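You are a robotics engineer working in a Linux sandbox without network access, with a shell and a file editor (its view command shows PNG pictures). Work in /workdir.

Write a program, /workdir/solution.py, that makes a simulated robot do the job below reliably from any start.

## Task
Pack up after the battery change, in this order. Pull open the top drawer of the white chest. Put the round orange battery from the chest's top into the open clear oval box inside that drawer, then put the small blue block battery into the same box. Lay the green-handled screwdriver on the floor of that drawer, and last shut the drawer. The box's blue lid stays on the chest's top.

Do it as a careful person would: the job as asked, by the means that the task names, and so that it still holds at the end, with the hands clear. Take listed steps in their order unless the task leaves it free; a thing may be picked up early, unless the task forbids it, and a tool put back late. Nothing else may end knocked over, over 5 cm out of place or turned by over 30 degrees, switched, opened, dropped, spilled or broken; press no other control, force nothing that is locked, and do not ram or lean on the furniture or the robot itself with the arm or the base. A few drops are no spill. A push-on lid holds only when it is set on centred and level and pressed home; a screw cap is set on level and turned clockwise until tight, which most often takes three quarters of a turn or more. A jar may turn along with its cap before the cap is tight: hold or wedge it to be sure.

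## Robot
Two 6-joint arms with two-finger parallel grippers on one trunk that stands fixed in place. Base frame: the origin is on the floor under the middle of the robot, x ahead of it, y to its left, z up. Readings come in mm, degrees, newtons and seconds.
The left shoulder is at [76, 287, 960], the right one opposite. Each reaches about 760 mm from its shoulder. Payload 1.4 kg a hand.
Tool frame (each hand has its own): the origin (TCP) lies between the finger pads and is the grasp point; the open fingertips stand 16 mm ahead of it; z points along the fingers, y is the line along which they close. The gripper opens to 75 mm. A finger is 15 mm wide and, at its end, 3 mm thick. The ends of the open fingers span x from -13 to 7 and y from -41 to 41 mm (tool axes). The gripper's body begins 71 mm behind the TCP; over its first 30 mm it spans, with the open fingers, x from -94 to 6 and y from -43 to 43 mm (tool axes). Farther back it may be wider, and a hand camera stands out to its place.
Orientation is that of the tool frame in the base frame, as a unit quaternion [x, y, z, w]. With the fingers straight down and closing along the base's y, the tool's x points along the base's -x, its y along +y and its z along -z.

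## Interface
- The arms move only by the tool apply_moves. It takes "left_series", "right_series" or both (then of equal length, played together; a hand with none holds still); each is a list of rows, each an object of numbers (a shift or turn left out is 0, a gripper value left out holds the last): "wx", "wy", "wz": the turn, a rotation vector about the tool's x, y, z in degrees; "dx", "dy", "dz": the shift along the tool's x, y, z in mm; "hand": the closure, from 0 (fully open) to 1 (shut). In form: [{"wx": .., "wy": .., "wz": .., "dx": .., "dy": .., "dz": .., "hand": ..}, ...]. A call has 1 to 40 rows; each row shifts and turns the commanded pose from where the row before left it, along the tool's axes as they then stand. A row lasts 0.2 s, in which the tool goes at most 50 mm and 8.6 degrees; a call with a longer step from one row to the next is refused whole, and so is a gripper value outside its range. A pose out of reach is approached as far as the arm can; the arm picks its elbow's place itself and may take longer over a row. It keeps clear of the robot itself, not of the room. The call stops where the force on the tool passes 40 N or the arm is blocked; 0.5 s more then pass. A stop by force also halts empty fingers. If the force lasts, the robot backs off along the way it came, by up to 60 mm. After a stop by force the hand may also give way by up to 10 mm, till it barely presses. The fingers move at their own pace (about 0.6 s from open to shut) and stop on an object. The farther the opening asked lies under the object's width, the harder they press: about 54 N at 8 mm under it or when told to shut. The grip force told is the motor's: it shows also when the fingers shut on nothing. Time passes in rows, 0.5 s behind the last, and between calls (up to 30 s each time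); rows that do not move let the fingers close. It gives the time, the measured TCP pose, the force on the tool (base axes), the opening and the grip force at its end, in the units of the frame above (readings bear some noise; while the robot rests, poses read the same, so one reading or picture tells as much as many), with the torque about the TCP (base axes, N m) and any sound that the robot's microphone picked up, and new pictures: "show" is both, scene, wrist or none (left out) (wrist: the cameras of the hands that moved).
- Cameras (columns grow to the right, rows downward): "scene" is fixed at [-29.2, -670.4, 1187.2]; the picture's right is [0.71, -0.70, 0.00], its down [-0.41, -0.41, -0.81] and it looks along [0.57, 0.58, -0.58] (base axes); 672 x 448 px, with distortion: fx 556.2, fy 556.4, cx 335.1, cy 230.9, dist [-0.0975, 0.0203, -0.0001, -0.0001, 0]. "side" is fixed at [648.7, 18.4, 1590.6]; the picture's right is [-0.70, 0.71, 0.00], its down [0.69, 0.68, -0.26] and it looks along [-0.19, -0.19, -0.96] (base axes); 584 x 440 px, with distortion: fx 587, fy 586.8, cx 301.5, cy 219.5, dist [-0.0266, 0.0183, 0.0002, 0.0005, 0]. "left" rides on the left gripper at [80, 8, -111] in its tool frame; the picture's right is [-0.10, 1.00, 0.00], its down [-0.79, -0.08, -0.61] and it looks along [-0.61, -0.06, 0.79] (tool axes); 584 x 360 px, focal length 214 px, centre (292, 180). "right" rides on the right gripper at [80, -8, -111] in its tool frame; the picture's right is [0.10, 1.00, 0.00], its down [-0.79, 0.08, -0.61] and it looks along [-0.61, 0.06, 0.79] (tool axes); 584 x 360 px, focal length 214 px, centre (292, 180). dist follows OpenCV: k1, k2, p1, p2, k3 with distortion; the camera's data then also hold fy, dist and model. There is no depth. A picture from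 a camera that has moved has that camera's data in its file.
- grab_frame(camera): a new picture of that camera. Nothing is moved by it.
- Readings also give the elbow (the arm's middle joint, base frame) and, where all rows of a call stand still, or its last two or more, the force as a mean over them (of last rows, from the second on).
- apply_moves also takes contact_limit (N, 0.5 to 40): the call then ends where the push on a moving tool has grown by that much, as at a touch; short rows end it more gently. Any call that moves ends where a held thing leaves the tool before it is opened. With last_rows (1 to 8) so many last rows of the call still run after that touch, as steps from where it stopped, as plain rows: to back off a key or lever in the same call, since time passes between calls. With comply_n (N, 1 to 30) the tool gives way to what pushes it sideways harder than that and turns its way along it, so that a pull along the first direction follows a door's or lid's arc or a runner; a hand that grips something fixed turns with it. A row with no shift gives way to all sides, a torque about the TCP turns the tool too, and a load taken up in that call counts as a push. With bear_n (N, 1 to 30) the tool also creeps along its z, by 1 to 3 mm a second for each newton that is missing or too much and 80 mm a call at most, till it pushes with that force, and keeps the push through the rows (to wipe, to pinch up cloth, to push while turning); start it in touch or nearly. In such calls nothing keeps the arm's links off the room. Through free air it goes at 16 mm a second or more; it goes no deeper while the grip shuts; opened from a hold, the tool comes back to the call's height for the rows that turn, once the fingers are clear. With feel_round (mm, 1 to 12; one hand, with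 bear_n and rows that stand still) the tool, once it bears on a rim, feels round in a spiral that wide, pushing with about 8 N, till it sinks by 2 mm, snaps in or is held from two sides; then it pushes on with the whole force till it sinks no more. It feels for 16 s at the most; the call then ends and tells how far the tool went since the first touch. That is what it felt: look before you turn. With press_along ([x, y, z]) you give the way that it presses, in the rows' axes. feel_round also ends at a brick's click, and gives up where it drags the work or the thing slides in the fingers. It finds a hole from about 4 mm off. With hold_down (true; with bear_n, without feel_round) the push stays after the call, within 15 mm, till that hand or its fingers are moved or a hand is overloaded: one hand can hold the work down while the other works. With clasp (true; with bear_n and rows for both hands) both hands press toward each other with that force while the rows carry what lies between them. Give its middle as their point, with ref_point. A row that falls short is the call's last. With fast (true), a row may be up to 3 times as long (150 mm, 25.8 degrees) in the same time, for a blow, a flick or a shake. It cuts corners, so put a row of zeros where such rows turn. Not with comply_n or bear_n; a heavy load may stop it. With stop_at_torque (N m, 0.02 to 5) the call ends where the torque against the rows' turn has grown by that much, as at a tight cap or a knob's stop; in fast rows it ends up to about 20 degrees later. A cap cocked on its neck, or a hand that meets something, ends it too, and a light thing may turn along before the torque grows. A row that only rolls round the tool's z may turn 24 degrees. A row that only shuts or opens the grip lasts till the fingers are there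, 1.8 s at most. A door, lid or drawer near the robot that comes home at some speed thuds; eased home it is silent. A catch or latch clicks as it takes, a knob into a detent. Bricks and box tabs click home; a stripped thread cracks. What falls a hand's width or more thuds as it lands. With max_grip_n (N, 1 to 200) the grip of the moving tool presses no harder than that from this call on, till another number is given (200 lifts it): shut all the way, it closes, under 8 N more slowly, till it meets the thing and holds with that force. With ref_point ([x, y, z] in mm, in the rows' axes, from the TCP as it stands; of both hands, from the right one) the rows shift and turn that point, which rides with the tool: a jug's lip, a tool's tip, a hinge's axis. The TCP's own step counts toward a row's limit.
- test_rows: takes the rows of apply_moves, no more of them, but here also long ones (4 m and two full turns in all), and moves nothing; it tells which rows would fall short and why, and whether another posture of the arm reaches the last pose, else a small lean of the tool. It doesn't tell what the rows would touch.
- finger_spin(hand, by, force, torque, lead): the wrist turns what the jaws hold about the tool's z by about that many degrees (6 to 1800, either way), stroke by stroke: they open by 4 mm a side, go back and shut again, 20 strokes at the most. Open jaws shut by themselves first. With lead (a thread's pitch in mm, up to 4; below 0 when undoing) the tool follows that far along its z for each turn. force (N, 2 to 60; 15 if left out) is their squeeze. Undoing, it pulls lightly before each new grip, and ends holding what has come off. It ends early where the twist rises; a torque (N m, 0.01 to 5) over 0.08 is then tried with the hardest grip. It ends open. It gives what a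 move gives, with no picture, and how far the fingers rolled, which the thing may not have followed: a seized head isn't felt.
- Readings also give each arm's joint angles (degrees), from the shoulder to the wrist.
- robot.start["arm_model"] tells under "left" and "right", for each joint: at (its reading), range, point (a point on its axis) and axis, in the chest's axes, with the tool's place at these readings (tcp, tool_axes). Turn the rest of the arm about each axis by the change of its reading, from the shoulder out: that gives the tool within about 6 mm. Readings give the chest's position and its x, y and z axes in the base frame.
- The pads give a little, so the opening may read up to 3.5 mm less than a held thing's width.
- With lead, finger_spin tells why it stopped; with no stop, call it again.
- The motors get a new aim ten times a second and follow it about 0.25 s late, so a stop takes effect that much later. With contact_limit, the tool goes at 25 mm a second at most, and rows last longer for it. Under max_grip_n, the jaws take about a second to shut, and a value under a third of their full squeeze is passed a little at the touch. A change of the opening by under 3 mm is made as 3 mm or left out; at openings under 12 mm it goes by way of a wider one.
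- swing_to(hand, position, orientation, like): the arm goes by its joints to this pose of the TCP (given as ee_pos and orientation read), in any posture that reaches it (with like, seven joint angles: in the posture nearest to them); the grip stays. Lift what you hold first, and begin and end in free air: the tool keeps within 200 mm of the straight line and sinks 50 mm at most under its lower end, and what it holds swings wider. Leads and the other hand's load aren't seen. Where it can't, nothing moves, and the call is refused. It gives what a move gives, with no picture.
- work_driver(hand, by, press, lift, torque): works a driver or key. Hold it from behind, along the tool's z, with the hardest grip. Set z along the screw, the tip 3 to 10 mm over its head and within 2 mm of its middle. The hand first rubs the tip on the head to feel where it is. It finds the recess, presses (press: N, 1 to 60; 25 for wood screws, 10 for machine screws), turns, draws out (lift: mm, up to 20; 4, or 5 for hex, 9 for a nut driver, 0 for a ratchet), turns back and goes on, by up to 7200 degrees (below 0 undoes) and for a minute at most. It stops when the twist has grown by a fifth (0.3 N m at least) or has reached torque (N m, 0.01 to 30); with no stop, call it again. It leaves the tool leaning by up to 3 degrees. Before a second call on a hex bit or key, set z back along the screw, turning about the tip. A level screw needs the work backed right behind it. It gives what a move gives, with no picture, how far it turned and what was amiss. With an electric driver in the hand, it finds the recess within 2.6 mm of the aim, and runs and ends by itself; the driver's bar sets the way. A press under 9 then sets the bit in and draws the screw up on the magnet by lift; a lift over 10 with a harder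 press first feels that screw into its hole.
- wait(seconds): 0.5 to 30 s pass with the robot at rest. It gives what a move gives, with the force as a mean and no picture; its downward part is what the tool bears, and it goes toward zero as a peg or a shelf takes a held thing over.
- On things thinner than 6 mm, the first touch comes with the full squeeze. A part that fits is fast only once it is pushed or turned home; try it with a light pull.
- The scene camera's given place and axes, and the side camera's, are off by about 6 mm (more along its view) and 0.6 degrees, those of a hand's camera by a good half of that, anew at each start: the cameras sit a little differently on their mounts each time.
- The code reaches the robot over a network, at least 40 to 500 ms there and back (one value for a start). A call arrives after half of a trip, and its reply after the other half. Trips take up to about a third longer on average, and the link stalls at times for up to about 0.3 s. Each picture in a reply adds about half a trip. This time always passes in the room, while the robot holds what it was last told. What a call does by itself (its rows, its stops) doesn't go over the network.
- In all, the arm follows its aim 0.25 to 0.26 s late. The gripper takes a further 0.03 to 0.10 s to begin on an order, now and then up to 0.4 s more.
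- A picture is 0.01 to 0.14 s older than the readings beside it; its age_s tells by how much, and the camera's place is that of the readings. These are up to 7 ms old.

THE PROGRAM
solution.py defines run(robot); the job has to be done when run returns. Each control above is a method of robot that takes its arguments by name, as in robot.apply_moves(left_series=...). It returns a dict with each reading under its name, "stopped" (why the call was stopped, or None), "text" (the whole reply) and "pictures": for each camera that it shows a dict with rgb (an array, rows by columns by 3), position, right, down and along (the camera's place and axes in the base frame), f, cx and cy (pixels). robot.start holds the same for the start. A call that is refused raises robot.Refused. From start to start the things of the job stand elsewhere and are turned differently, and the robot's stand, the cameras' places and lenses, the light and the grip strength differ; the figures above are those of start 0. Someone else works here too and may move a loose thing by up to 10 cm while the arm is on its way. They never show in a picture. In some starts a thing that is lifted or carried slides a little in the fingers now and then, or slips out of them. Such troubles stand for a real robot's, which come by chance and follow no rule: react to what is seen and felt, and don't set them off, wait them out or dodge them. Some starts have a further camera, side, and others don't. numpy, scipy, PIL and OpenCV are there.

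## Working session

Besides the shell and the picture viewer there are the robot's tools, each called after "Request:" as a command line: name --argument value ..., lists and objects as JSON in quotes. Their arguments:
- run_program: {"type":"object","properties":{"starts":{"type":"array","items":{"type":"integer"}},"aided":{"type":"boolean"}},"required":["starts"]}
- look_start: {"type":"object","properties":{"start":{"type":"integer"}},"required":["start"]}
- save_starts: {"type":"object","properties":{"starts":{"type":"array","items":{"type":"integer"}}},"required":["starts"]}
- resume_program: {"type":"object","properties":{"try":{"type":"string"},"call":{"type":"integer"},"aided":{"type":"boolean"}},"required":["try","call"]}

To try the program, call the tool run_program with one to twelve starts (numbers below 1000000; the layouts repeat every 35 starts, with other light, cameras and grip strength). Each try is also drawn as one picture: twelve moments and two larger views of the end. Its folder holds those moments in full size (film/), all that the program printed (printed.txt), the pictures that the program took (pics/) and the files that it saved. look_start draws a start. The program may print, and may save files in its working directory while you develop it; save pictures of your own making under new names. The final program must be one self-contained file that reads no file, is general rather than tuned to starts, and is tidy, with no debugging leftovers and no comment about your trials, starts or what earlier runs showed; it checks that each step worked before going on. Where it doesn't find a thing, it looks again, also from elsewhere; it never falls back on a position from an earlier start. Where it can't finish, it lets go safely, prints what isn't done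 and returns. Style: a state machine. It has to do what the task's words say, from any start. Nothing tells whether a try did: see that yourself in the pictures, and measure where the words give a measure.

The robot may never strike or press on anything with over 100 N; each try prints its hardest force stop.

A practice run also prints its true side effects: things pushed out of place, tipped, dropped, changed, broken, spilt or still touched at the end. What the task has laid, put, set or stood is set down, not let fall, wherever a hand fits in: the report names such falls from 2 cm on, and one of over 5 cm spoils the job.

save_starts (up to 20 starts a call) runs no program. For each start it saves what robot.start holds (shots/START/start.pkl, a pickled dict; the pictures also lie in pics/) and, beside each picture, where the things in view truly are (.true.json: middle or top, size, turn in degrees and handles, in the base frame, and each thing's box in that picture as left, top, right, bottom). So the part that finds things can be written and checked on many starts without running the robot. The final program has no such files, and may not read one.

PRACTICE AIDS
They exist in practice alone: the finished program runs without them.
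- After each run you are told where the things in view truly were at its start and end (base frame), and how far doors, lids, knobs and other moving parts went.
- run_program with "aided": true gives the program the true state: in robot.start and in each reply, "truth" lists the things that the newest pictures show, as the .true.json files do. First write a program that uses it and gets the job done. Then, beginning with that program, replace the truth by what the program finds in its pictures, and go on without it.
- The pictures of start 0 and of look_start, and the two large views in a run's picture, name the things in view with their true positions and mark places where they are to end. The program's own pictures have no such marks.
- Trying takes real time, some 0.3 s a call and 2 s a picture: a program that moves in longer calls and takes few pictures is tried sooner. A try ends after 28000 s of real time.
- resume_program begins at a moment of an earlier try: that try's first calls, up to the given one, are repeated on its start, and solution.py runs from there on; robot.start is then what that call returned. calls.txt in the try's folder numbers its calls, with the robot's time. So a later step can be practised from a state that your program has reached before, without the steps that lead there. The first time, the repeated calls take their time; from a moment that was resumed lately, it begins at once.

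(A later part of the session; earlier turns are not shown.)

```bash
cd /workdir && cat src/h_job.py
```

```text
# ---------------------------------------------------------------- the job

TOUCH = 25.0                                     # newtons at which a careful approach ends
RELAY = 55.0                                     # the cost of setting a thing down and taking it again
TOP_SPOTS = np.stack(combos((-HALF_WIDTH, 0, HALF_WIDTH), (0, DEPTH / 2, DEPTH), [TOP]), -1)


class Job:
    """The state machine. Each state does one step, checks it, and gives the next state."""

    def __init__(self, robot):
        self.robot, self.world = robot, World()
        self.world.things = known_things()
        self.arms = {side: Arm(robot, side, self.world) for side in SIDES}
        self.arms["left"].other, self.arms["right"].other = self.arms["right"], self.arms["left"]
        self.eyes = Eyes(robot, self.world, self.arms)
        self.todo = [self.world.things[key] for key in ("cell", "block", "driver")]
        self.visits = Counter()
        self.surveyed = self.opened = self.shut = False
        self.box_views = []
        self.plan = None
        self.way_out = None                      # the arm and the pose that takes it back into free air

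    def work(self):
        state = self.decide
        while state is not None:
            self.visits[state.__name__, len(self.todo)] += 1
            if self.visits[state.__name__, len(self.todo)] > (40 if state == self.decide else 9):
                state = self.give_up
            try:
                state = state()
            except (Trouble, self.robot.Refused) as trouble:
                print(f"{state.__name__}: {trouble}")
                state = None if state == self.give_up else self.recover
        for what in self.undone():
            print("Not done:", what)

    def undone(self):
        steps = ["the drawer is not opened"] * (not self.opened)
        return steps + [f"the {thing.name} is not put away" for thing in self.todo] + ["the drawer is not shut"] * (not self.shut)

    # ---- looking

    def look(self, name):
        """Takes a picture and what it shows of the loose things."""
        view = self.eyes.look(name)
        held = [arm.held for arm in self.arms.values()]
        view.things = [thing for thing in self.world.things.values() if thing not in held and thing.update(view, self.world)]
        return view

    def tour(self, arm, targets, distance, count, least=28.0):
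        """Views of these points from the arm's camera, each from another place."""
        eyes = []
        for _ in range(count):
            plan = plan_view(arm, targets, distance, eyes, least)
            if plan is None:
                return
            arm.other.park()
            arm.travel(arm.solve(plan.p, plan.R)[0], margin=least - 3)
            view = self.look(arm.side)
            eyes.append(view.frame.origin)
            yield view

    def by_nearness(self, point):
        return sorted(self.arms.values(), key=lambda arm: np.linalg.norm(arm.base.outward(arm_base(arm.side)) - point))

    def drawer_spots(self, z):
        return np.stack(combos((-130, 0, 130), np.linspace(INNER_FRONT + 50 - self.world.opening, 0, 3), [z]), -1)

    def locate(self, thing):
        """Looks for a thing where it was last seen, then all over the top and the drawer."""
        regions = [(TOP_SPOTS * [0.8, 0.7, 1], 330), (self.drawer_spots(FLOOR + 20), 330)]
        if thing.place is not None:
            regions.insert(0, (thing.place.origin + 30 * heading([0, 90, 180, 270]), 230))
        if any(thing in self.look(name).things and thing.doubt < 5 for name in self.eyes.fixed):
            return
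        for targets, distance in regions:
            for arm in self.by_nearness(targets.mean(0)):
                if any(thing in view.things for view in self.tour(arm, targets, distance, 2)):
                    return
        thing.place = None
        raise Trouble(f"the {thing.name} is nowhere to be seen")

    # ---- states

    def decide(self):
        if self.world.robot is None:
            return self.find_chest
        if not self.surveyed:
            return self.survey
        if any(arm.held for arm in self.arms.values()):
            return self.deliver
        if not self.todo:
            return self.finish if self.shut else self.shut_drawer
        if not self.opened:
            return self.open_drawer
        return self.find_the_box if self.world.box is None else self.choose_grasp

    def find_chest(self):
        attempt = self.visits["find_chest", len(self.todo)]
        views = {name: self.eyes.view(name, self.robot.start["pictures"][name] if attempt == 1 else None) for name in self.eyes.fixed}
        if attempt > 2:
            arm, toward = self.arms[SIDES[attempt % 2]], 35 * (attempt // 2 - 2.5)
            arm.other.park()
            arm.travel(np.array([toward, 10, 95, 30, 90, 0]))
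            views[arm.side] = self.eyes.view(arm.side)
        found = self.eyes.find_chest(views)
        for arm in self.arms.values():
            arm.park()
        if not found:
            raise Trouble("the chest is not in view")
        return self.decide

    def survey(self):
        """Shows each hand's camera the whole top, which tells how its arm truly stands."""
        for name in self.eyes.fixed:
            self.look(name)
        for arm in self.by_nearness(handle_point(0))[::-1]:
            sure = 0
            for view in self.tour(arm, TOP_SPOTS, 420, 4, 50):
                sure += view.sure
                if sure == 2:
                    break
        if min(arm.doubt() for arm in self.arms.values()) > 8:
            raise Trouble("the hands' cameras don't show the chest")
        self.surveyed = True
        return self.decide

    def open_drawer(self):
        goal = widest_opening(self.world)
        self.stroke(goal)
        self.opened = self.world.opening > goal - 8 * self.visits["open_drawer", len(self.todo)]
        return self.decide

    def find_the_box(self):
        world = self.world
        views = [self.look(name) for name in self.eyes.fixed]
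        for arm in self.by_nearness(self.drawer_spots(BOX_TOP).mean(0)):
            for view in self.tour(arm, self.drawer_spots(BOX_TOP - 30), 260, 3, 45):
                views.append(view)
            place, score, rival = find_box([view for view in views if view.sure], world)
            if score > 25 and score > 1.35 * rival:
                world.box, self.box_views = place, views
                return self.decide
        raise Trouble("the clear box doesn't show in the drawer")

    def choose_grasp(self):
        thing = self.todo[0]
        self.locate(thing)
        if self.is_away(thing):
            self.todo.pop(0)
            return self.decide
        self.plan = self.best_grasp(thing)
        if self.plan is None:
            raise Trouble(f"no hand can take the {thing.name} where it lies")
        return self.pick

    def pick(self):
        plan, thing = self.plan, self.todo[0]
        arm, expected = plan.arm, thing.place
        arm.other.park()
        arm.grip(plan.width)
        arm.travel(arm.solve(plan.p + plan.way, plan.R)[0])
        for share in (1.0, 0.35):
            self.way_out = arm, plan.p + plan.way, plan.R
            arm.slide(plan.p + share * plan.way, plan.R, contact_limit=TOUCH)
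            thing.doubt = max(thing.doubt, 4)
            if thing not in self.look(arm.side).things:
                raise Trouble(f"the {thing.name} is not where it was")
            if np.linalg.norm(thing.place.origin - expected.origin) > 18 or np.linalg.norm(spin_of(thing.place.R.T @ expected.R)) > 20:
                raise Trouble(f"the {thing.name} lies differently now")
            plan = plan_grasp(arm, thing, plan.axis, plan.flip, plan.tilts, near=plan)
            if plan is None:
                raise Trouble(f"the hand doesn't fit around the {thing.name}")
        arm.slide(plan.p + 0.2 * plan.way, plan.R, contact_limit=TOUCH)
        arm.trim(plan.p + 0.2 * plan.way, plan.R)
        arm.slide(plan.p, plan.R, 6, contact_limit=TOUCH)
        if arm.trim(plan.p, plan.R) > 7:
            raise Trouble(f"the hand doesn't get down to the {thing.name}")
        arm.grip(0)
        if not -5.5 < arm.width - thing.spans[plan.axis] < 6:
            arm.grip(plan.width)
            raise Trouble(f"the fingers missed the {thing.name}")
        arm.held, arm.hold, thing.place = thing, plan.hold, None
        self.leave()
        return self.deliver

    def deliver(self):
        arm = next(arm for arm in self.arms.values() if arm.held)
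        thing = arm.held
        self.check_hold(arm)
        planner = self.plan.relay or self.planner(thing)
        plan = planner(arm, thing, arm.hold)
        if plan is None:
            planner = self.relay_to(arm)
            plan = planner(arm, thing, arm.hold)
        if plan is None:
            raise Trouble(f"there is no place for the {thing.name}")
        arm.travel(arm.solve(plan.p + plan.way, plan.R)[0], 28)
        view = self.check_hold(arm)
        plan = planner(arm, thing, arm.hold, near=plan)
        if plan is None:
            raise Trouble(f"the {thing.name} doesn't fit in this way")
        self.way_out = arm, plan.p + plan.way, plan.R
        for share in (1.0, 0.4):
            arm.slide(plan.p + share * plan.way, plan.R, contact_limit=TOUCH)
            arm.trim(plan.p + share * plan.way, plan.R)
        arm.slide(plan.p, plan.R, 8, contact_limit=TOUCH)
        if arm.trim(plan.p, plan.R) > 15:
            raise Trouble(f"the hand is held up with the {thing.name}")
        arm.check_load()
        arm.held, thing.place, thing.doubt = None, arm.tool().carrying(arm.hold), np.inf
        arm.grip(plan.width)
        self.leave()
        if thing in self.look(arm.side).things and self.is_away(thing):
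            self.todo.pop(0)
        return self.decide

    def shut_drawer(self):
        self.stroke(0.0)
        self.shut = self.world.opening < 3
        return self.decide

    def finish(self):
        for arm in self.arms.values():
            arm.park()
        print("Both batteries are in the box, the screwdriver is in the drawer, and the drawer is shut.")

    def recover(self):
        self.leave()
        return self.decide

    def give_up(self):
        self.leave()
        for arm in self.arms.values():
            arm.park()

    # ---- parts of steps

    def leave(self):
        """Takes the hand back into free air the way it came."""
        if self.way_out is not None:
            (arm, p, R), self.way_out = self.way_out, None
            arm.slide(p, R)

    def check_hold(self, arm):
        """Makes sure that the thing is still in the hand, and sees how it sits there."""
        view = self.look(arm.side)
        arm.read(self.robot.wait(seconds=0.5))
        arm.check_load()
        view.frame, placed = arm.mount, view.frame
        hold, agreement = arm.held.fit_hold(view, Frame(), arm.hold)
        view.frame = placed
        if agreement > 0.7:
            arm.hold = hold
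        return view

    def is_away(self, thing):
        world = self.world
        if thing is world.things["driver"]:
            return thing.place.origin[2] < FLOOR + 20 and not world.in_box(thing)
        return world.in_box(thing)

    def planner(self, thing):
        if thing is not self.world.things["driver"]:
            return plan_into_box
        return lambda arm, thing, hold, near=None: plan_lay(arm, thing, hold, FLOOR, lambda places, axes: 0.0, near)

    def relay_to(self, taker):
        def rate(places, axes):
            cost = np.full(len(places), UNFIT)
            for flip in (1, -1):
                closing = flip * unit(np.cross(UP, axes[..., 0]) + 1e-6)
                frame = np.stack([np.cross(closing, -UP), closing, -UP + 0 * closing], -1)
                for tilt in (-48, -40, -30, -15, 0):
                    reserve = taker.solve(places + 5 * UP, frame @ turn(1, tilt))[1]
                    cost = np.minimum(cost, 0.15 * abs(tilt) + np.maximum(20 - reserve, 0))
            return cost + 0.5 * np.maximum(50 - places[:, 1], 0)

        return lambda arm, thing, hold, near=None: plan_lay(arm, thing, hold, TOP, rate, near)

    def best_grasp(self, thing):
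        """The grasp that brings the thing to its place best, straight away or by way of the chest's top."""
        planner = self.planner(thing)
        arms = [arm for arm in self.arms.values() if arm.doubt() < 10]
        axes = sorted((k for k in range(3) if abs(thing.place.R[2, k]) < 0.5 and thing.spans[k] < 56), key=lambda k: thing.spans[k])
        bins = ((-60, -22), (-22, 45)) if planner is plan_into_box else ((-60, -38), (-38, -22), (-22, -8), (-8, 45))
        grasps = []
        for axis in axes:
            if not any(grasp.cost < 25 for grasp in grasps):
                grasps += filter(None, [plan_grasp(arm, thing, axis, flip, tilts) for arm in arms for flip in (1, -1) for tilts in bins])
        grasps.sort(key=lambda grasp: grasp.cost)
        holds = [Frame((0, 0, 10), turn(1, 35) @ DOWN @ turn(2, yaw)) for yaw in (0, 180)]
        ideal = cheapest(planner(arm, thing, hold) for arm in arms for hold in holds)
        best = None
        for grasp in grasps:
            if best is not None and grasp.cost + (ideal.cost - 5 if ideal else 0) > best.total:
                break
            put = planner(grasp.arm, thing, grasp.hold)
            grasp.relay, grasp.total = None, grasp.cost + put.cost if put else np.inf
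            if ideal is not None and grasp.total > grasp.cost + ideal.cost + RELAY:
                put = self.relay_to(ideal.arm)(grasp.arm, thing, grasp.hold)
                if put is not None and grasp.total > grasp.cost + ideal.cost + put.cost + RELAY:
                    grasp.relay, grasp.total = self.relay_to(ideal.arm), grasp.cost + ideal.cost + put.cost + RELAY
            if grasp.total < (best.total if best else np.inf):
                best = grasp
        return best

    def stroke(self, goal):
        """Takes the handle, moves the drawer as far toward the goal as one hold allows, and lets go."""
        world = self.world
        plan = cheapest(plan_stroke(arm, goal) for arm in self.arms.values() if arm.doubt() < 10)
        if plan is None:
            raise Trouble("no hand can reach the drawer's handle")
        arm, R = plan.arm, plan.R

        def short_of_handle(back):
            return handle_point(plan.offset, world.opening) - back * R[:, 2]

        arm.other.park()
        arm.grip(HANDLE_JAWS)
        arm.travel(arm.solve(short_of_handle(40), R)[0])
        self.look(arm.side)
        self.way_out = arm, short_of_handle(36), R
        arm.slide(short_of_handle(28), R, contact_limit=TOUCH)
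        arm.trim(short_of_handle(28), R)
        self.look(arm.side)
        arm.slide(short_of_handle(0), R, 8, contact_limit=TOUCH)
        if arm.trim(short_of_handle(0), R, 2) > 8:
            raise Trouble("the hand doesn't get to the handle")
        arm.grip(0)
        try:
            if not 6 < arm.width < 15:
                raise Trouble("the fingers missed the handle")
            start, first = arm.tool(), world.opening
            moving = arm.slide(start.origin + [0, first - plan.end, 0], start.R, 14)
            for _ in range(6):
                world.move_drawer(max(first + start.origin[1] - arm.tool().origin[1], 0))
                left = world.opening - plan.end + (6 if plan.end == 0 else 0)
                if not moving or abs(left) < 3 or (plan.end == 0 and world.opening < 1):
                    break
                moving = arm.urge([0, np.clip(left, -15, 15), 0])
        finally:
            arm.relax()
            arm.grip(HANDLE_JAWS)
            self.way_out = arm, arm.tool().origin - 32 * R[:, 2], R
        self.leave()
        self.look(arm.side)
        for name in self.eyes.fixed:
            self.look(name)


def run(robot):
    Job(robot).work()
```

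```bash
cd /workdir && cat src/c_view.py; cat ed.py dl.py rv.py t17.py t18.py; ls runs
```

```text
# ---------------------------------------------------------------- pictures and edges

STEP, GAP, BAR, DARK = range(4)                  # the kinds of edge that are looked for
NAVY, BLUE, ORANGE, GREEN = range(4)             # the things' colours


def camera_frame(picture):
    axes = np.column_stack([picture[k] for k in ("right", "down", "along")])
    return Frame(picture["position"], Rotation.from_matrix(axes).as_matrix())


def white_of(picture):
    """The colour that a camera gives to the room's pale, neutral surfaces."""
    pixels = np.asarray(picture["rgb"], np.float32)[::3, ::3, :3].reshape(-1, 3)
    return np.median(pixels[pixels.sum(1) >= np.percentile(pixels.sum(1), 60)], 0) + 1


class View:
    """A picture with its camera."""

    def __init__(self, picture, frame, white):
        self.frame = frame
        self.focal = np.array([picture["f"], picture.get("fy", picture["f"])], float)
        self.centre = np.array([picture["cx"], picture["cy"]], float) - 0.5
        self.bend = np.array(picture.get("dist", (0, 0)), float)[:2]
        soft = cv2.GaussianBlur(np.asarray(picture["rgb"], np.float32)[..., :3], (0, 0), 0.6) / white
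        r, g, b = np.moveaxis(np.log(soft / np.percentile(soft[::3, ::3, 1], 80) + 0.08), -1, 0)
        self.log = np.dstack([0.3 * r + 0.5 * g + 0.2 * b, r - g, b - g]).astype(np.float32)
        self.hidden = np.zeros(r.shape, np.uint8)

    def tint(self, kind):
        """How strongly each pixel shows one of the things' colours; about 1 on the thing."""
        red, blue = self.log[..., 1], self.log[..., 2]
        if kind == NAVY:
            return (blue - 3 * np.abs(red) - 0.15) / 0.8
        if kind == BLUE:
            return np.minimum((-red - 0.1 * blue) / 0.2, blue / 0.42)
        if kind == ORANGE:
            return np.minimum(red / 0.44, (red - blue) / 0.8)
        return np.minimum(-red / 0.8, -blue / 0.34)

    def project(self, points):
        local = self.frame.inward(points)
        flat = local[..., :2] / np.maximum(local[..., 2:], 1e-3)
        r2 = np.minimum((flat ** 2).sum(-1, keepdims=True), 2)
        return flat * (1 + self.bend[0] * r2 + self.bend[1] * r2 ** 2) * self.focal + self.centre

    def rays(self, pixels):
        bent = (np.asarray(pixels, float) - self.centre) / self.focal
        flat = bent
        for _ in range(6):
            r2 = (flat ** 2).sum(-1, keepdims=True)
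            flat = bent / (1 + self.bend[0] * r2 + self.bend[1] * r2 ** 2)
        return np.concatenate([flat, np.ones_like(flat[..., :1])], -1) @ self.frame.R.T

    def on_level(self, pixels, z):
        d = self.rays(pixels)
        return self.frame.origin + d * (z - self.frame.origin[2]) / np.minimum(d[..., 2:], -1e-3)

    def depth(self, points):
        return self.frame.inward(points)[..., 2]

    def sample(self, image, pixels):
        flat = np.clip(pixels, -9, 3000).astype(np.float32).reshape(len(pixels), -1, 2)
        out = cv2.remap(image, flat, None, cv2.INTER_LINEAR, borderMode=cv2.BORDER_REPLICATE)
        return out.reshape(pixels.shape[:-1] + image.shape[2:])

    def usable(self, pixels, border=3):
        h, w = self.hidden.shape
        u, v = np.moveaxis(np.rint(np.clip(pixels, -9, 3000)).astype(int), -1, 0)
        inside = (u >= border) & (u < w - border) & (v >= border) & (v < h - border)
        return inside & (self.hidden[np.clip(v, 0, h - 1), np.clip(u, 0, w - 1)] == 0)

    def shows(self, points, world=None):
        """Which points are in the picture and not behind the robot or the furniture."""
        points = np.asarray(points, float)
        seen = self.usable(self.project(points)) & (self.depth(points) > 25)
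        return seen if world is None else seen & in_sight(self.frame.origin, points, world)

    def hide(self, points, grow):
        """Masks the outline of a convex part."""
        front = points[self.depth(points) > 8]
        if len(front) > 2:
            hull = cv2.convexHull(np.clip(self.project(front), -3000, 3000).astype(np.int32))
            cv2.fillConvexPoly(self.hidden, hull, 1)
            cv2.polylines(self.hidden, [hull], True, 1, 2 * grow + 1)

    def hide_spheres(self, centres, radii):
        for pixel, depth, radius in zip(self.project(centres), self.depth(centres), radii):
            if depth > radius and np.abs(pixel).max() < 2000:
                cv2.circle(self.hidden, tuple(pixel.astype(int)), int(self.focal[0] * radius / depth), 1, -1)


def in_sight(eye, points, world):
    """Whether the furniture leaves the line from an eye to each point free."""
    way = np.where(np.abs(points - eye) < 1e-6, 1e-6, points - eye)
    free = np.ones(way.shape[:-1], bool)
    for low, high in world.solids():
        a, b = (np.add(low, 1.5) - eye) / way, (np.subtract(high, 1.5) - eye) / way
        enter, leave = np.minimum(a, b).max(-1), np.maximum(a, b).min(-1)
        free &= ~((enter < leave) & (enter < 1) & (leave > 0))
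    return free


def find_edges(view, pixels, normals, kinds, reach, widths=None):
    """The best few edges of its kind along each normal: their offsets in pixels and their scores (0 to 1)."""
    kinds = np.broadcast_to(kinds, len(pixels))
    offsets = np.arange(-reach - 6, reach + 6.1, 0.5)
    tangents = normals[:, ::-1] * [1, -1]
    spots = pixels[:, None] + offsets[:, None] * normals[:, None]
    strips = spots[:, :, None] + np.array([-3, -1.5, 0, 1.5, 3])[:, None] * tangents[:, None, None]
    values = view.sample(view.log, strips)
    profile = values.mean(2)

    def slope(signal, sigma):
        return 2 * ndimage.gaussian_filter1d(signal, 2 * sigma, axis=1, order=1)

    def dip(signal, sigma):
        return (2 * sigma) ** 2 * ndimage.gaussian_filter1d(signal, 2 * sigma, axis=1, order=2)

    lengthwise = ndimage.gaussian_filter1d(values[:, :, 3:, 0].mean(2) - values[:, :, :2, 0].mean(2), 2, axis=1) / 4.5
    across = slope(profile, 1.0)
    response = np.sqrt(across[..., 0] ** 2 + 0.4 * (across[..., 1:] ** 2).sum(-1)) - 1.2 * np.abs(lengthwise)
    response /= 0.018
    response[kinds == DARK] = across[kinds == DARK, :, 0] / 0.1
    for k in np.flatnonzero((kinds == GAP) | (kinds == BAR)):
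        sigma = float(np.clip(0.45 * widths[k], 0.8, 3.5))
        light = profile[k:k + 1, :, 0]
        response[k] = (dip(light, sigma) - 0.6 * sigma * np.abs(slope(light, sigma)))[0] / 0.02
    response = np.where(view.usable(spots), np.maximum(response, 0), 0)
    peak = response == ndimage.maximum_filter1d(response, 7, axis=1)
    scores = np.where(peak, response ** 2 / (response ** 2 + 1), 0)
    before, after = np.roll(response, 1, 1), np.roll(response, -1, 1)
    exact = offsets + 0.25 * np.clip((after - before) / np.maximum(2 * response - before - after, 1e-6), -1, 1)
    best = np.argsort(-scores[:, 12:-12], axis=1)[:, :max(3, int(reach // 4))] + 12
    return np.take_along_axis(exact, best, 1), np.take_along_axis(scores, best, 1)


def edge_motion(view, points, tangents, motions):
    """Pixels, normals, and how far each edge point moves along its normal for each motion (n, k, 3)."""
    pixels = view.project(points)
    along = unit(view.project(points + 0.5 * tangents) - pixels)
    normals = along[:, ::-1] * [1, -1]
    moved = (view.project(points[:, None] + 0.02 * motions) - pixels[:, None]) / 0.02
    return pixels, normals, (moved * normals[:, None]).sum(-1)


def settle(change, J, found, scores, prior, mean, blurs):
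    """Weighted fit of a change to the edges nearest to it; gives it with its information and support."""
    for blur in blurs:
        miss = found - (J @ change)[:, None]
        pull = scores * np.exp(-0.5 * (miss / blur) ** 2)
        pull /= pull.sum(1, keepdims=True) + 0.15
        weight = pull.sum(1) / (3 * blur ** 2)
        information = (J.T * weight) @ J
        change = np.linalg.solve(information + prior, J.T @ ((pull * found).sum(1) / (3 * blur ** 2)) + prior @ mean)
    support = (scores * np.exp(-0.5 * ((found - (J @ change)[:, None]) / 1.2) ** 2)).max(1)
    return change, information, support


# ---------------------------------------------------------------- placing a camera by the chest's edges

def chest_lines(opening):
    """The chest's straight edges: (from, to, kind, whether the drawer carries it)."""
    w, d = HALF_WIDTH, opening
    lines = [((-w, y, TOP), (w, y, TOP), STEP, 0) for y in (0, DEPTH)]
    lines += [((x, 0, TOP), (x, DEPTH, TOP), STEP, 0) for x in (-w, w)]
    lines += [((w, DEPTH, 40), (w, DEPTH, TOP), STEP, 0), ((-w, 0, 33), (w, 0, 33), STEP, 0)]
    lines += [((x, 0, 33), (x, 0, TOP if d < 5 else FRONT_LOW), STEP, 0) for x in (-w, w)]
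    for lower in (0, 184, 372):
        bow = handle_point(np.linspace(-58, 58, 5)) - lower * UP
        lines += [(a, b, BAR, lower == 0) for a, b in zip(bow, bow[1:])]
    if d < 5:
        lines += [((-w, 0, z), (w, 0, z), GAP, 0) for z in (FRONT_HIGH + 1, FRONT_LOW - 1)]
    else:
        lines += [((-w, y, z), (w, y, z), STEP, 1) for y, z in ((0, FRONT_HIGH), (FRONT_THICK, FRONT_HIGH), (0, FRONT_LOW))]
        lines += [((x, 0, FRONT_LOW), (x, 0, FRONT_HIGH), STEP, 1) for x in (-w, w)]
        lines += [((-w, 0, FRONT_HIGH + 2), (w, 0, FRONT_HIGH + 2), STEP, 0)]
    if d >= 60:
        lines += [((x, INNER_FRONT, WALL_TOP), (x, d, WALL_TOP), STEP, 1)
                  for x in (-OUTER_HALF, -INNER_HALF, INNER_HALF, OUTER_HALF)]
        lines += [((-INNER_HALF, INNER_FRONT, WALL_TOP), (INNER_HALF, INNER_FRONT, WALL_TOP), STEP, 1)]
    return lines


def chest_outline(world, view):
    """Points on the chest's edges that a view shows: (points, tangents, kinds, on the drawer)."""
    parts = []
    lines = chest_lines(world.opening)
    rows = [line(a, b, 1.5)[2:-2] - [0, moves * world.opening, 0] for a, b, _, moves in lines]
    seen = np.split(view.shows(np.vstack(rows), world), np.cumsum([len(r) for r in rows]))
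    for (a, b, kind, moves), points, shown in zip(lines, rows, seen):
        points = points[shown]
        if len(points) > 3:
            run = np.r_[0, np.cumsum(np.minimum(np.linalg.norm(np.diff(view.project(points), axis=0), axis=1), 9))]
            points = points[np.searchsorted(run, np.arange(min(4, run[-1] / 2), run[-1], 9))]
            parts.append(np.hstack([points, np.tile([*unit(np.subtract(b, a)), kind, moves], (len(points), 1))]))
    parts = np.vstack(parts + [np.zeros((0, 8))])
    return parts[:, :3], parts[:, 3:6], parts[:, 6].astype(int), parts[:, 7]


def register(view, world, pivot, covariance):
    """Fits a camera's place (shift, turn about the pivot) and the drawer's opening to the chest's edges.

    Gives the change of these seven, the information on it, and how well each edge point agrees.
    """
    frame, opening, prior = view.frame, world.opening, np.linalg.inv(covariance)
    none = np.zeros(7)

    def measure(change, reach=None):
        view.frame, world.opening = frame.nudged(change, pivot), max(opening + change[6], 0)
        points, tangents, kinds, moves = chest_outline(world, view)
        if len(points) < 12:
            return None
        motions = -np.concatenate([rigid_motions(points, pivot + change[:3]), moves[:, None, None] * [0, 1.0, 0]], 1)
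        pixels, normals, J = edge_motion(view, points, tangents, motions)
        reach = reach or int(np.clip(2.6 * np.percentile(np.sqrt(((J @ covariance) * J).sum(1)), 80), 8, 56))
        widths = np.where(kinds == BAR, 9, 2) * view.focal[0] / view.depth(points)
        return (J, *find_edges(view, pixels, normals, kinds, reach, widths), reach)

    def merit(fit):
        return (fit[2] - 0.25).sum() - 1.5 * fit[0] @ prior @ fit[0]

    def polish(change):
        for blurs in ((3, 2.5, 2, 1.5), (1.5, 1.2, 1, 0.8, 0.8)):
            near = measure(change, 8)
            if near is None:
                return none, np.zeros((7, 7)), np.zeros(1)
            step, information, support = settle(none, *near[:3], prior, -change, blurs)
            change = change + step
        return change, information, support

    starts, first = [none], measure(none)
    if first is not None:
        J, found, scores, reach = first
        blur, rng = max(2.0, reach / 14), np.random.default_rng(0)
        table = (scores[:, None] * np.exp(-0.5 * ((found[:, None] - np.arange(-reach, reach + 1)[:, None]) / blur) ** 2)).max(-1)
        table[:, [0, -1]] = 0
        draws = rng.normal(size=(6000, 7)) @ np.linalg.cholesky(covariance).T * rng.uniform(0.3, 1.4, (6000, 1))
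        votes = table[np.arange(len(J)), np.clip(np.rint(draws @ J.T).astype(int) + reach, 0, 2 * reach)].sum(1)
        rough = [settle(s, J, found, scores, prior, none, (blur, blur, 2, 2, 1.5)) for s in [none, *draws[np.argsort(-votes)[:12]]]]
        starts = []
        for change, _, _ in sorted(rough, key=merit, reverse=True):
            if len(starts) < 3 and all(np.abs(J @ (change - c)).mean() > 1 for c in starts):
                starts.append(change)
    best = max(map(polish, starts), key=merit)
    view.frame, world.opening = frame, opening
    return best


def edge_pieces(view):
    """Short pieces of the picture's edges, laid onto the level of the chest's top: (x, y, direction, weight)."""
    light = cv2.GaussianBlur(view.log[..., 0], (0, 0), 1.0)
    gx, gy = cv2.Sobel(light, cv2.CV_32F, 1, 0) / 8, cv2.Sobel(light, cv2.CV_32F, 0, 1) / 8
    size = np.hypot(gx, gy)
    even = np.minimum(size, 0.02) / (size + 1e-6)
    xx, xy, yy = [cv2.GaussianBlur(a * b * even ** 2, (0, 0), 3) for a, b in ((gx, gx), (gx, gy), (gy, gy))]
    angle = 0.5 * np.arctan2(2 * xy, xx - yy)
    order = np.hypot(xx - yy, 2 * xy) / (xx + yy + 1e-9)
    v, u = np.nonzero((size > 0.004) & (order > 0.55))
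    pixels, normals = np.stack([u, v], -1).astype(float), np.stack([np.cos(angle[v, u]), np.sin(angle[v, u])], -1)
    sides = [ndimage.map_coordinates(size, (pixels + s * normals).T[::-1], order=1) for s in (-1, 1)]
    keep = (size[v, u] >= np.maximum(*sides)) & view.usable(pixels) & (unit(view.rays(pixels))[:, 2] < -0.25)
    pixels, normals, strength = pixels[keep], normals[keep], size[v, u][keep] / 0.008
    points = view.on_level(pixels, TOP)
    along = view.on_level(pixels + normals[:, ::-1] * [1, -1], TOP) - points
    weight = np.linalg.norm(along, axis=1) * strength ** 2 / (1 + strength ** 2)
    return points[:, 0], points[:, 1], np.degrees(np.arctan2(along[:, 1], along[:, 0])), weight


def chest_guesses(views, count=10):
    """Places of the chest in the base frame whose top fits the edges of these views and bears the blue lid."""
    cell, n = 7.0, 380
    half = np.rint(np.array([HALF_WIDTH, DEPTH / 2]) / cell).astype(int)
    pieces = [edge_pieces(v) for v in views]
    lid = np.vstack([v.on_level(np.argwhere((v.tint(NAVY) > 0.6) & (v.hidden == 0))[:, ::-1], TOP) for v in views])

    def chart(x, y, yaw, weights=None):
        c, s = np.cos(np.radians(yaw)), np.sin(np.radians(yaw))
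        span = [[-n * cell / 2, n * cell / 2]] * 2
        return np.histogram2d(c * x + s * y, c * y - s * x, n, span, weights=weights)[0].astype(np.float32)

    guesses = []
    for yaw in np.arange(0, 180, 1.5):
        votes = np.zeros((n, n), np.float32)
        for axis in (0, 1):
            sides = 0
            for x, y, direction, weight in pieces:
                near = np.abs(wrap(direction - yaw - 90 * axis, 180)) < 6
                marks = np.minimum(chart(x[near], y[near], yaw, weight[near]) / cell, 1)
                sides = sides + ndimage.maximum_filter1d(marks, 3, axis=1 - axis)
            sides = np.sqrt(np.maximum(ndimage.uniform_filter1d(sides, 2 * half[axis] + 1, axis=axis), 0))
            votes += np.roll(sides, half[1 - axis], 1 - axis) + np.roll(sides, -half[1 - axis], 1 - axis)
        if len(lid) > 30:
            votes += 2 * ndimage.uniform_filter(chart(lid[:, 0], lid[:, 1], yaw), 2 * half + 1) * np.prod(2 * half + 1) / len(lid)
        for _ in range(3):
            i, j = np.unravel_index(np.argmax(votes), votes.shape)
            guesses.append((votes[i, j], turn(2, yaw) @ [(i + 0.5 - n / 2) * cell, (j + 0.5 - n / 2) * cell, 0], yaw))
            votes[max(i - 3, 0):i + 4, max(j - 3, 0):j + 4] = 0
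    chosen = []
    for _, middle, yaw in sorted(guesses, key=lambda g: -g[0]):
        if len(chosen) < count and all(np.linalg.norm(middle - m) > 25 or abs(wrap(yaw - a, 180)) > 6 for m, a in chosen):
            chosen.append((middle, yaw))
    places = [level(*(middle - DEPTH / 2 * heading(yaw + flip + 90)), yaw + flip) for middle, yaw in chosen for flip in (0, 180)]
    return [p for p in places if p.inward(np.zeros(3))[1] < DEPTH / 4]
def sub(path, a, b):
    path='/workdir/src/'+path; s=open(path).read(); assert s.count(a)==1, (path,a,s.count(a)); open(path,'w').write(s.replace(a,b))
def between(path, a, b, new):
    path='/workdir/src/'+path; s=open(path).read(); assert s.count(a)==1,(path,a,s.count(a)); i=s.index(a); j=s.index(b,i+1) if b else len(s); open(path,'w').write(s[:i]+new+s[j:])
import pickle,glob,cv2,numpy as np,subprocess,os,sys,time
subprocess.run('cat src/[a-w]_*.py > lib_%d.py'%os.getpid(),shell=True)
exec(compile(open('lib_%d.py'%os.getpid()).read(),'lib0.py','exec')); os.replace('lib_%d.py'%os.getpid(),'lib0.py')
from vw import gain,sheet
from mont import load
from lay import layout
np.set_printoptions(precision=1,suppress=True,linewidth=200)
class Stub:
    def __init__(s,start): s.start=start
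def setup(start):
    rb=Stub(start); W=World(); A={s:Arm(rb,s,W) for s in SIDES}; A['left'].other=A['right']; A['right'].other=A['left']
    return W,A,Eyes(rb,W,A)
def true_chest(s):
    T,C,H=layout(s); o=H-31*(-C[:,1]); o[2]=0; return Frame(o,C)
def show(v,txt='',W=None):
    im=gain(np.clip(np.exp(v.log[...,:1]+np.dstack([v.log[...,2],0*v.log[...,0],v.log[...,1]])-0.3*v.log[...,1:2]-0.2*v.log[...,2:])-0.08,0,9)*100)
    im[(v.hidden>0)&(np.indices(v.hidden.shape).sum(0)%6==0)]=(120,60,60)
    if W is not None:
        P=chest_outline(W,v)[0]
        if len(P): dots(im,v.project(P),(0,255,0))
    cv2.putText(im,txt,(4,16),0,0.5,(0,255,255),1); return im
def dots(im,px,col,r=8):
    for p in px:
        if np.abs(p).max()<2000: cv2.circle(im,tuple((p*8).astype(int)),r,col,-1,cv2.LINE_AA,3)
def replay(run):
    """old-format logs through the new Eyes; yields entry, W, A, E, view"""
    D=pickle.load(open(run+'/log.pkl','rb')); s=int(run.split('start')[1]); st=load(s); W,A,E=setup(st)
    E.find_chest({c:E.view(c,st['pictures'][c]) for c in E.fixed}); true=Frame(D['chest'][0],turn(2,D['chest'][1]))
    for e in D['log']:
        for k,a in A.items(): a.motors=e['q'][k]; a.width=e['width'][k]
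        if abs(W.opening-e['opening'])>5: W.opening=e['opening']; W.doubt=3
        e['T']={k:dict(t,c=true.inward(t['centre']),a=t.get('yaw',0)-true.yaw) for k,t in e['truth'].items() if 'centre' in t}
        yield e,W,A,E,E.look(e['cam'],dict(e['pic'],rgb=cv2.imdecode(e['png'],1)))
def cached(x):
    v=View(dict(x['pic'],rgb=cv2.imdecode(x['png'],1)),Frame(*x['frame']),x['white']); v.hidden=np.unpackbits(x['hidden'])[:v.hidden.size].reshape(v.hidden.shape); v.sure=x['sure']
    W=World(); W.opening=x['opening']; W.robot=Frame(); return v,W
from dl import *
def rec(run):
    run=glob.glob(f'runs/{run}*')[0]; return pickle.load(open(run+'/rec.pkl','rb'))
def view_of(D,e):
    pic=dict(D['calls'][e['call']][2]['pictures'][e['cam']]); pic['rgb']=cv2.imdecode(pic['rgb'],1)
    v=View(pic,Frame(*e['frame']),e['white']); v.hidden=np.unpackbits(e['hidden'])[:v.hidden.size].reshape(v.hidden.shape); v.sure=e['sure']
    W=World(); W.opening=e['opening']; W.robot=Frame(*e['robot']); W.box=e['box'] and Frame(*e['box']); W.things=known_things()
    for k,f in e['things'].items(): W.things[k].place=Frame(*f)
    return v,W,pic
def draw(D,e,marks=True):
    v,W,pic=view_of(D,e); im=gain(pic['rgb'][:,:,::-1]).copy()
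    if marks:
        P=chest_outline(W,v)[0]
        if len(P): dots(im,v.project(P),(0,255,0),5)
        if W.box is not None:
            for z,l,w,_ in BOX_RINGS: dots(im,v.project(W.box.outward(oval_points(l,w,(z-FLOOR,),10))),(0,200,255),6)
        for t in W.things.values():
            if t.place is not None and t.name!='blue lid' and v.depth(t.place.origin)>20: dots(im,v.project(t.place.outward(t.points[::2])),(255,0,255),4)
        if e['held']:
            t=[t for t in W.things.values() if t.name==e['held'][0]][0]; f=v.frame.carrying(Frame(*e['mount']).inverse()).carrying(Frame(*e['held'][1:]))
            dots(im,v.project(f.outward(np.vstack([t.points[::2],t.spheres[-1:,:3]]))),(0,0,255),5)
    cv2.putText(im,f"{e['call']} {e['cam']}",(4,16),0,0.5,(0,255,255),1); return im
if __name__=='__main__':
    ims=[]
    for a in sys.argv[2:]:
        run,cs=a.split(':'); D=rec(run)
        for c in cs.split(','):
            ims+=[draw(D,e,not c.endswith('r')) for e in D['log'] if e['call']==int(c.rstrip('r'))]
    sheet(ims,int(sys.argv[1]))
import io
class Unsnap(pickle.Unpickler):
    def persistent_load(s,n): return None if n=='none' else globals()[n]
def snap(run,tag,n=0,call=None):
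    S=[x for x in rec(run)['snaps'] if x[1]==tag and (call is None or x[0]==call)]; return Unsnap(io.BytesIO(S[n][2])).load()
from dl import *
V=pickle.load(open('views.pkl','rb'))
def world_of(s,box=None,opening=None):
    W,A,E=setup(load(s)); F=true_chest(s); W.robot=F.inverse(); T,_,_=layout(s); W.things=known_things()
    for a in A.values(): a.base=W.robot
    for k,n in dict(cell='zinc-carbon battery',block='block battery',driver='cross-head screwdriver').items():
        t=T[n]; y=t['yaw']-F.yaw+90*(k=='block'); c=F.inward(np.array(t['centre'],float))+heading(y)*dict(cell=-4.5,block=1.9,driver=-45.5)[k]
        c[2]=TOP+dict(cell=7.1,block=8.7,driver=9)[k]; W.things[k].place=level(*c,y)
    W.things['lid'].place=level(-100,259,608.5,0)
    W.opening=widest_opening(W)
    if box is not None: W.box=level(box[0],box[1]-W.opening,FLOOR,box[2])
    return W,A,E
BOX={}
for run in V:
    s=int(run.split('start')[1]); x=V[run][-1]; b=[k for k in x['T'] if 'oval' in k]
    if b: t=x['T'][b[0]]; BOX[s]=(t['c'][0],t['c'][1]+x['true_opening'],t['a'])
if __name__=='__main__':
  for s in list(BOX)[int(sys.argv[1])::2]:
    W,A,E=world_of(s,BOX[s]); print('==',s,W.opening,np.array(BOX[s]))
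    for k in ('cell','block'):
        th=W.things[k]
        for side,a in A.items():
            t0=time.time(); g=cheapest(plan_grasp(a,th,ax,f) for ax in (1,) for f in (1,-1)); t1=time.time()
            hold=g.hold if g else Frame((0,0,10),DOWN)
            p=plan_into_box(a,th,hold)
            print(k,side,'grasp',g and (round(g.cost),g.values[:4]),'| box',p and (round(p.cost),'fall',round(p.fall),p.values[1:]),round(t1-t0,1),round(time.time()-t1,1))
from t17 import *
from rv import rec
for s in (6,7,12):
    D=rec(f'014_start{s}'); W,A,E=world_of(s); W.opening=291.5
    r=[c[2] for c in D['calls'] if c[0]=='apply_moves']
    ks=[k for k,c in enumerate(D['calls']) if c[0]=='apply_moves']
    for a in A.values(): a.read(r[-2] if s!=7 else r[-2]); a.rest=a.q
    a=A['left']; print(s,ks[-4:],a.q,a.tool().origin,a.clearance(a.q[None],30,None,A['right'].q))
    T=np.stack(combos((-130,0,130),np.linspace(86-291,0,3),[493]),-1); p=plan_view(a,T,260,(),45); g=a.solve(p.p,p.R)[0]; print(p.p,g,a.clearance(g[None],30,None,A['right'].q))
    L=joint_line(a.q,g,4); print(*a.clearance(L,30,None,A['right'].q),sep='\n')
    for m in (42,21,10): t=time.time(); x=a.route(g,m,False); print(m,None if x is None else len(x),time.time()-t)
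003_start9
004_start9
005_start1
006_start3
007_start9
008_start2
009_start17
009_start21
009_start32
010_start0
010_start1
010_start10
010_start11
010_start2
010_start3
010_start4
010_start5
010_start6
010_start7
010_start8
010_start9
011_start10
012_start10
013_start10
014_start0
014_start12
014_start2
014_start6
014_start7
014_start9
```

View /workdir/start0/pics/000_scene.png

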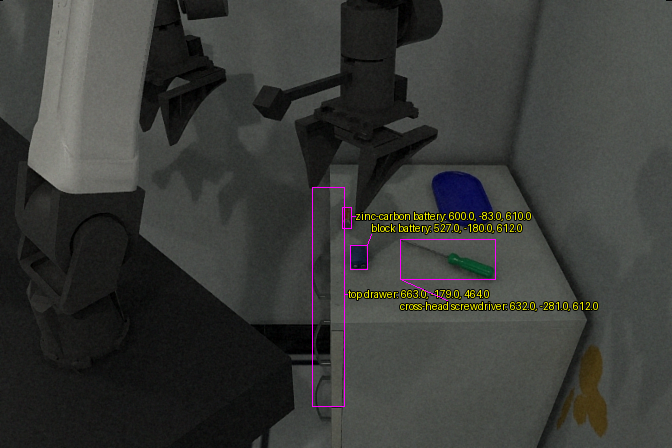

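```bash
cd /workdir && export OMP_NUM_THREADS=1 OPENBLAS_NUM_THREADS=1 && python t18.py; ls runs/014_start6; cat runs/014_start6/printed.txt | tail -50; cat lay.py
```

```text
6 [29, 30, 52, 53] [-88.8  74.3 113.  -37.   70.  -62.5] [-172.1 -886.8  558.8] (array([22.3], dtype=float32), array([120.6]))
[ -18.4 -225.7  779.1] [ 31.8  37.7 105.4  15.6 108.6  -8.1] (array([129.4], dtype=float32), array([107.9]))
[  22.3    3.8  -13.7  -29.9  -44.9  -58.4  -70.4  -80.7  -89.4  -96.3 -101.4 -104.6 -105.8 -105.1 -102.4  -97.8  -91.1  -82.5  -72.   -59.6  -45.3  -29.3  -11.5    7.8   28.7   51.    74.5   95.4
  103.8  112.3  120.8  129.4]
[120.6 124.  126.  126.3 124.9 121.9 119.  117.5 117.6 119.4 122.8 125.7 123.6 121.5 119.3 117.  114.6 112.1 109.6 107.1 104.4 101.7  98.9  96.   93.1  91.1  94.   96.9  99.8 102.5 105.2 107.9]
42 None 5.478871822357178
21 175 1.6460154056549072
10 129 0.4188077449798584
7 [71, 74, 75, 76] [-39.7 -25.4 110.6  78.1  91.7   4.1] [ -38.  -606.8 1036.2] (array([120.3], dtype=float32), array([45.1]))
[  47.8 -194.8  870. ] [ 30.   51.9  55.3  73.5  77.3 -13.1] (array([202.7], dtype=float32), array([107.]))
[120.3 105.1  90.9  77.7  65.9  55.7  47.5  41.3  37.5  36.1  37.3  41.3  48.2  57.9  70.5  86.  104.3 125.2 148.8 174.6 202.7]
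[ 45.1  51.3  57.5  63.8  70.1  76.5  82.5  88.5  92.6  96.1  99.6 103.1 106.8 110.5 114.2 118.  110.7 102.1  92.7  98.1 107. ]
42 80 0.06474900245666504
21 79 0.0070018768310546875
10 79 0.0068759918212890625
12 [25, 26, 48, 49] [-90.1   0.6  85.2  45.2 100.3  -2.1] [-134.  -885.2 1113.2] (array([58.9], dtype=float32), array([150.9]))
[  28.7 -225.7  867.8] [  7.7  31.2 103.3  60.5  57.5 109.9] (array([93.8], dtype=float32), array([121.2]))
[ 58.9  35.8  14.4  -5.2 -22.9 -38.4 -51.5 -62.3 -70.4 -75.9 -78.6 -78.5 -76.2 -76.4 -74.1 -69.4 -62.3 -52.8 -41.1 -27.2 -11.3   6.6  26.2  47.4  70.   93.8]
[150.9 150.8 150.6 150.4 150.  149.5 149.  148.3 147.6 146.7 145.8 144.8 143.7 142.5 141.2 139.8 138.3 136.8 135.1 133.4 131.6 129.6 127.7 125.6 123.4 121.2]
42 121 0.8395345211029053
21 121 0.7290575504302979
10 101 0.7066349983215332
calls.txt
film
film.png
pics
printed.txt
rec.pkl
solution.py
   look 34 scene sure 0.86 open 292.0  blue b [ 92.8  48.2 611.7] 1 ±3.0; screwd [158.5 146.7 611.8] 51 ±3.3;
   look 35 side sure 0.83 open 291.8  orange [-69.6  77.9 609.9] 90 ±3.0; blue b [ 93.7  48.2 611.7] 0 ±3.0; screwd [160.6 147.6 611.8] 51 ±3.0;
find_the_box: the left arm finds no free way
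[35] recover orange battery cpu 18
[35] find_the_box orange battery cpu 18
   look 36 scene sure 0.85 open 291.9  blue b [ 93.7  48.2 611.7] 0 ±3.0; screwd [158.4 146.9 611.8] 50 ±3.3;
   look 37 side sure 0.82 open 291.8  orange [-69.5  77.7 609.9] 90 ±3.0; blue b [ 93.3  48.4 611.7] 3 ±3.0; screwd [160.4 147.2 611.8] 51 ±3.0;
find_the_box: the left arm finds no free way
[37] recover orange battery cpu 31
[37] find_the_box orange battery cpu 31
   look 38 scene sure 0.85 open 291.8  blue b [ 93.3  48.4 611.7] 3 ±3.0; screwd [158.5 146.8 611.8] 51 ±3.3;
   look 39 side sure 0.83 open 291.7  orange [-69.6  77.9 609.9] 90 ±3.0; blue b [ 93.6  48.4 611.7] 2 ±3.0; screwd [160.8 147.9 611.8] 51 ±3.0;
find_the_box: the left arm finds no free way
[39] recover orange battery cpu 43
[39] find_the_box orange battery cpu 43
   look 40 scene sure 0.85 open 291.8  blue b [ 93.6  48.4 611.7] 2 ±3.0; screwd [158.1 146.4 611.8] 51 ±3.3;
   look 41 side sure 0.82 open 291.7  orange [-69.6  77.9 609.9] 90 ±3.0; blue b [ 93.7  48.2 611.7] 2 ±3.0; screwd [160.9 147.9 611.8] 51 ±3.0;
find_the_box: the left arm finds no free way
[41] recover orange battery cpu 56
[41] find_the_box orange battery cpu 56
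   look 42 scene sure 0.85 open 291.7  blue b [ 93.7  48.2 611.7] 2 ±3.0; screwd [157.8 146.1 611.8] 51 ±3.3;
   look 43 side sure 0.83 open 291.7  orange [-69.6  78.  609.9] 90 ±3.0; blue b [ 93.5  48.6 611.7] 2 ±3.0; screwd [160.7 147.8 611.8] 51 ±3.0;
find_the_box: the left arm finds no free way
[43] recover orange battery cpu 70
[43] find_the_box orange battery cpu 70
   look 44 scene sure 0.85 open 291.7  blue b [ 93.5  48.6 611.7] 2 ±3.0; screwd [158.4 146.7 611.8] 51 ±3.3;
   look 45 side sure 0.82 open 291.7  orange [-69.5  77.9 609.9] 90 ±3.0; blue b [ 93.6  48.4 611.7] 1 ±3.0; screwd [160.7 147.8 611.8] 51 ±3.0;
find_the_box: the left arm finds no free way
[45] recover orange battery cpu 84
[45] find_the_box orange battery cpu 84
   look 46 scene sure 0.85 open 291.7  blue b [ 93.6  48.4 611.7] 1 ±3.0; screwd [157.8 146.2 611.8] 51 ±3.3;
   look 47 side sure 0.83 open 291.6  orange [-69.5  78.  609.9] 90 ±3.0; blue b [ 93.6  48.1 611.7] 2 ±3.0; screwd [160.7 147.9 611.8] 51 ±3.0;
find_the_box: the left arm finds no free way
[47] recover orange battery cpu 97
[47] find_the_box orange battery cpu 97
   look 48 scene sure 0.86 open 291.7  blue b [ 93.6  48.1 611.7] 2 ±3.0; screwd [158.3 147.  611.8] 50 ±3.3;
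   look 49 side sure 0.83 open 291.6  orange [-69.6  77.9 609.9] 90 ±3.0; blue b [ 93.6  48.1 611.7] 1 ±3.0; screwd [160.7 147.8 611.8] 51 ±3.0;
find_the_box: the left arm finds no free way
[49] recover orange battery cpu 111
[49] find_the_box orange battery cpu 111
   look 50 scene sure 0.85 open 291.6  blue b [ 93.6  48.1 611.7] 1 ±3.0; screwd [158.3 146.4 611.8] 51 ±3.3;
   look 51 side sure 0.83 open 291.6  orange [-69.5  77.6 609.9] 90 ±3.0; blue b [ 93.5  48.6 611.7] 2 ±3.0; screwd [160.7 147.8 611.8] 52 ±3.0;
find_the_box: the left arm finds no free way
[51] recover orange battery cpu 123
[51] give_up orange battery cpu 123
Not done: the orange battery is not put away
Not done: the blue battery is not put away
Not done: the screwdriver is not put away
Not done: the drawer is not shut
lag [0.12, 0.82, 0.35, 0.3, 0.25, 0.15] [0.12, 0.72, 0.2, 0.28, 0.25, 0.15] cpu 134.810062432
import json,glob,numpy as np
def layout(s):
    T={}
    for f in glob.glob(f'/workdir/shots/{s%35}/pics/*.true.json'):
        for t in json.load(open(f))['things']: T[t['name']]=t
    n=np.array(T['top drawer']['axis']); n/=np.linalg.norm(n)
    C=np.column_stack([np.cross(-n,[0,0,1]),-n,[0,0,1]])
    # origin: under the handle's grasp point
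    H=np.array(T['top drawer']['handles'][0]); return T,C,H
```

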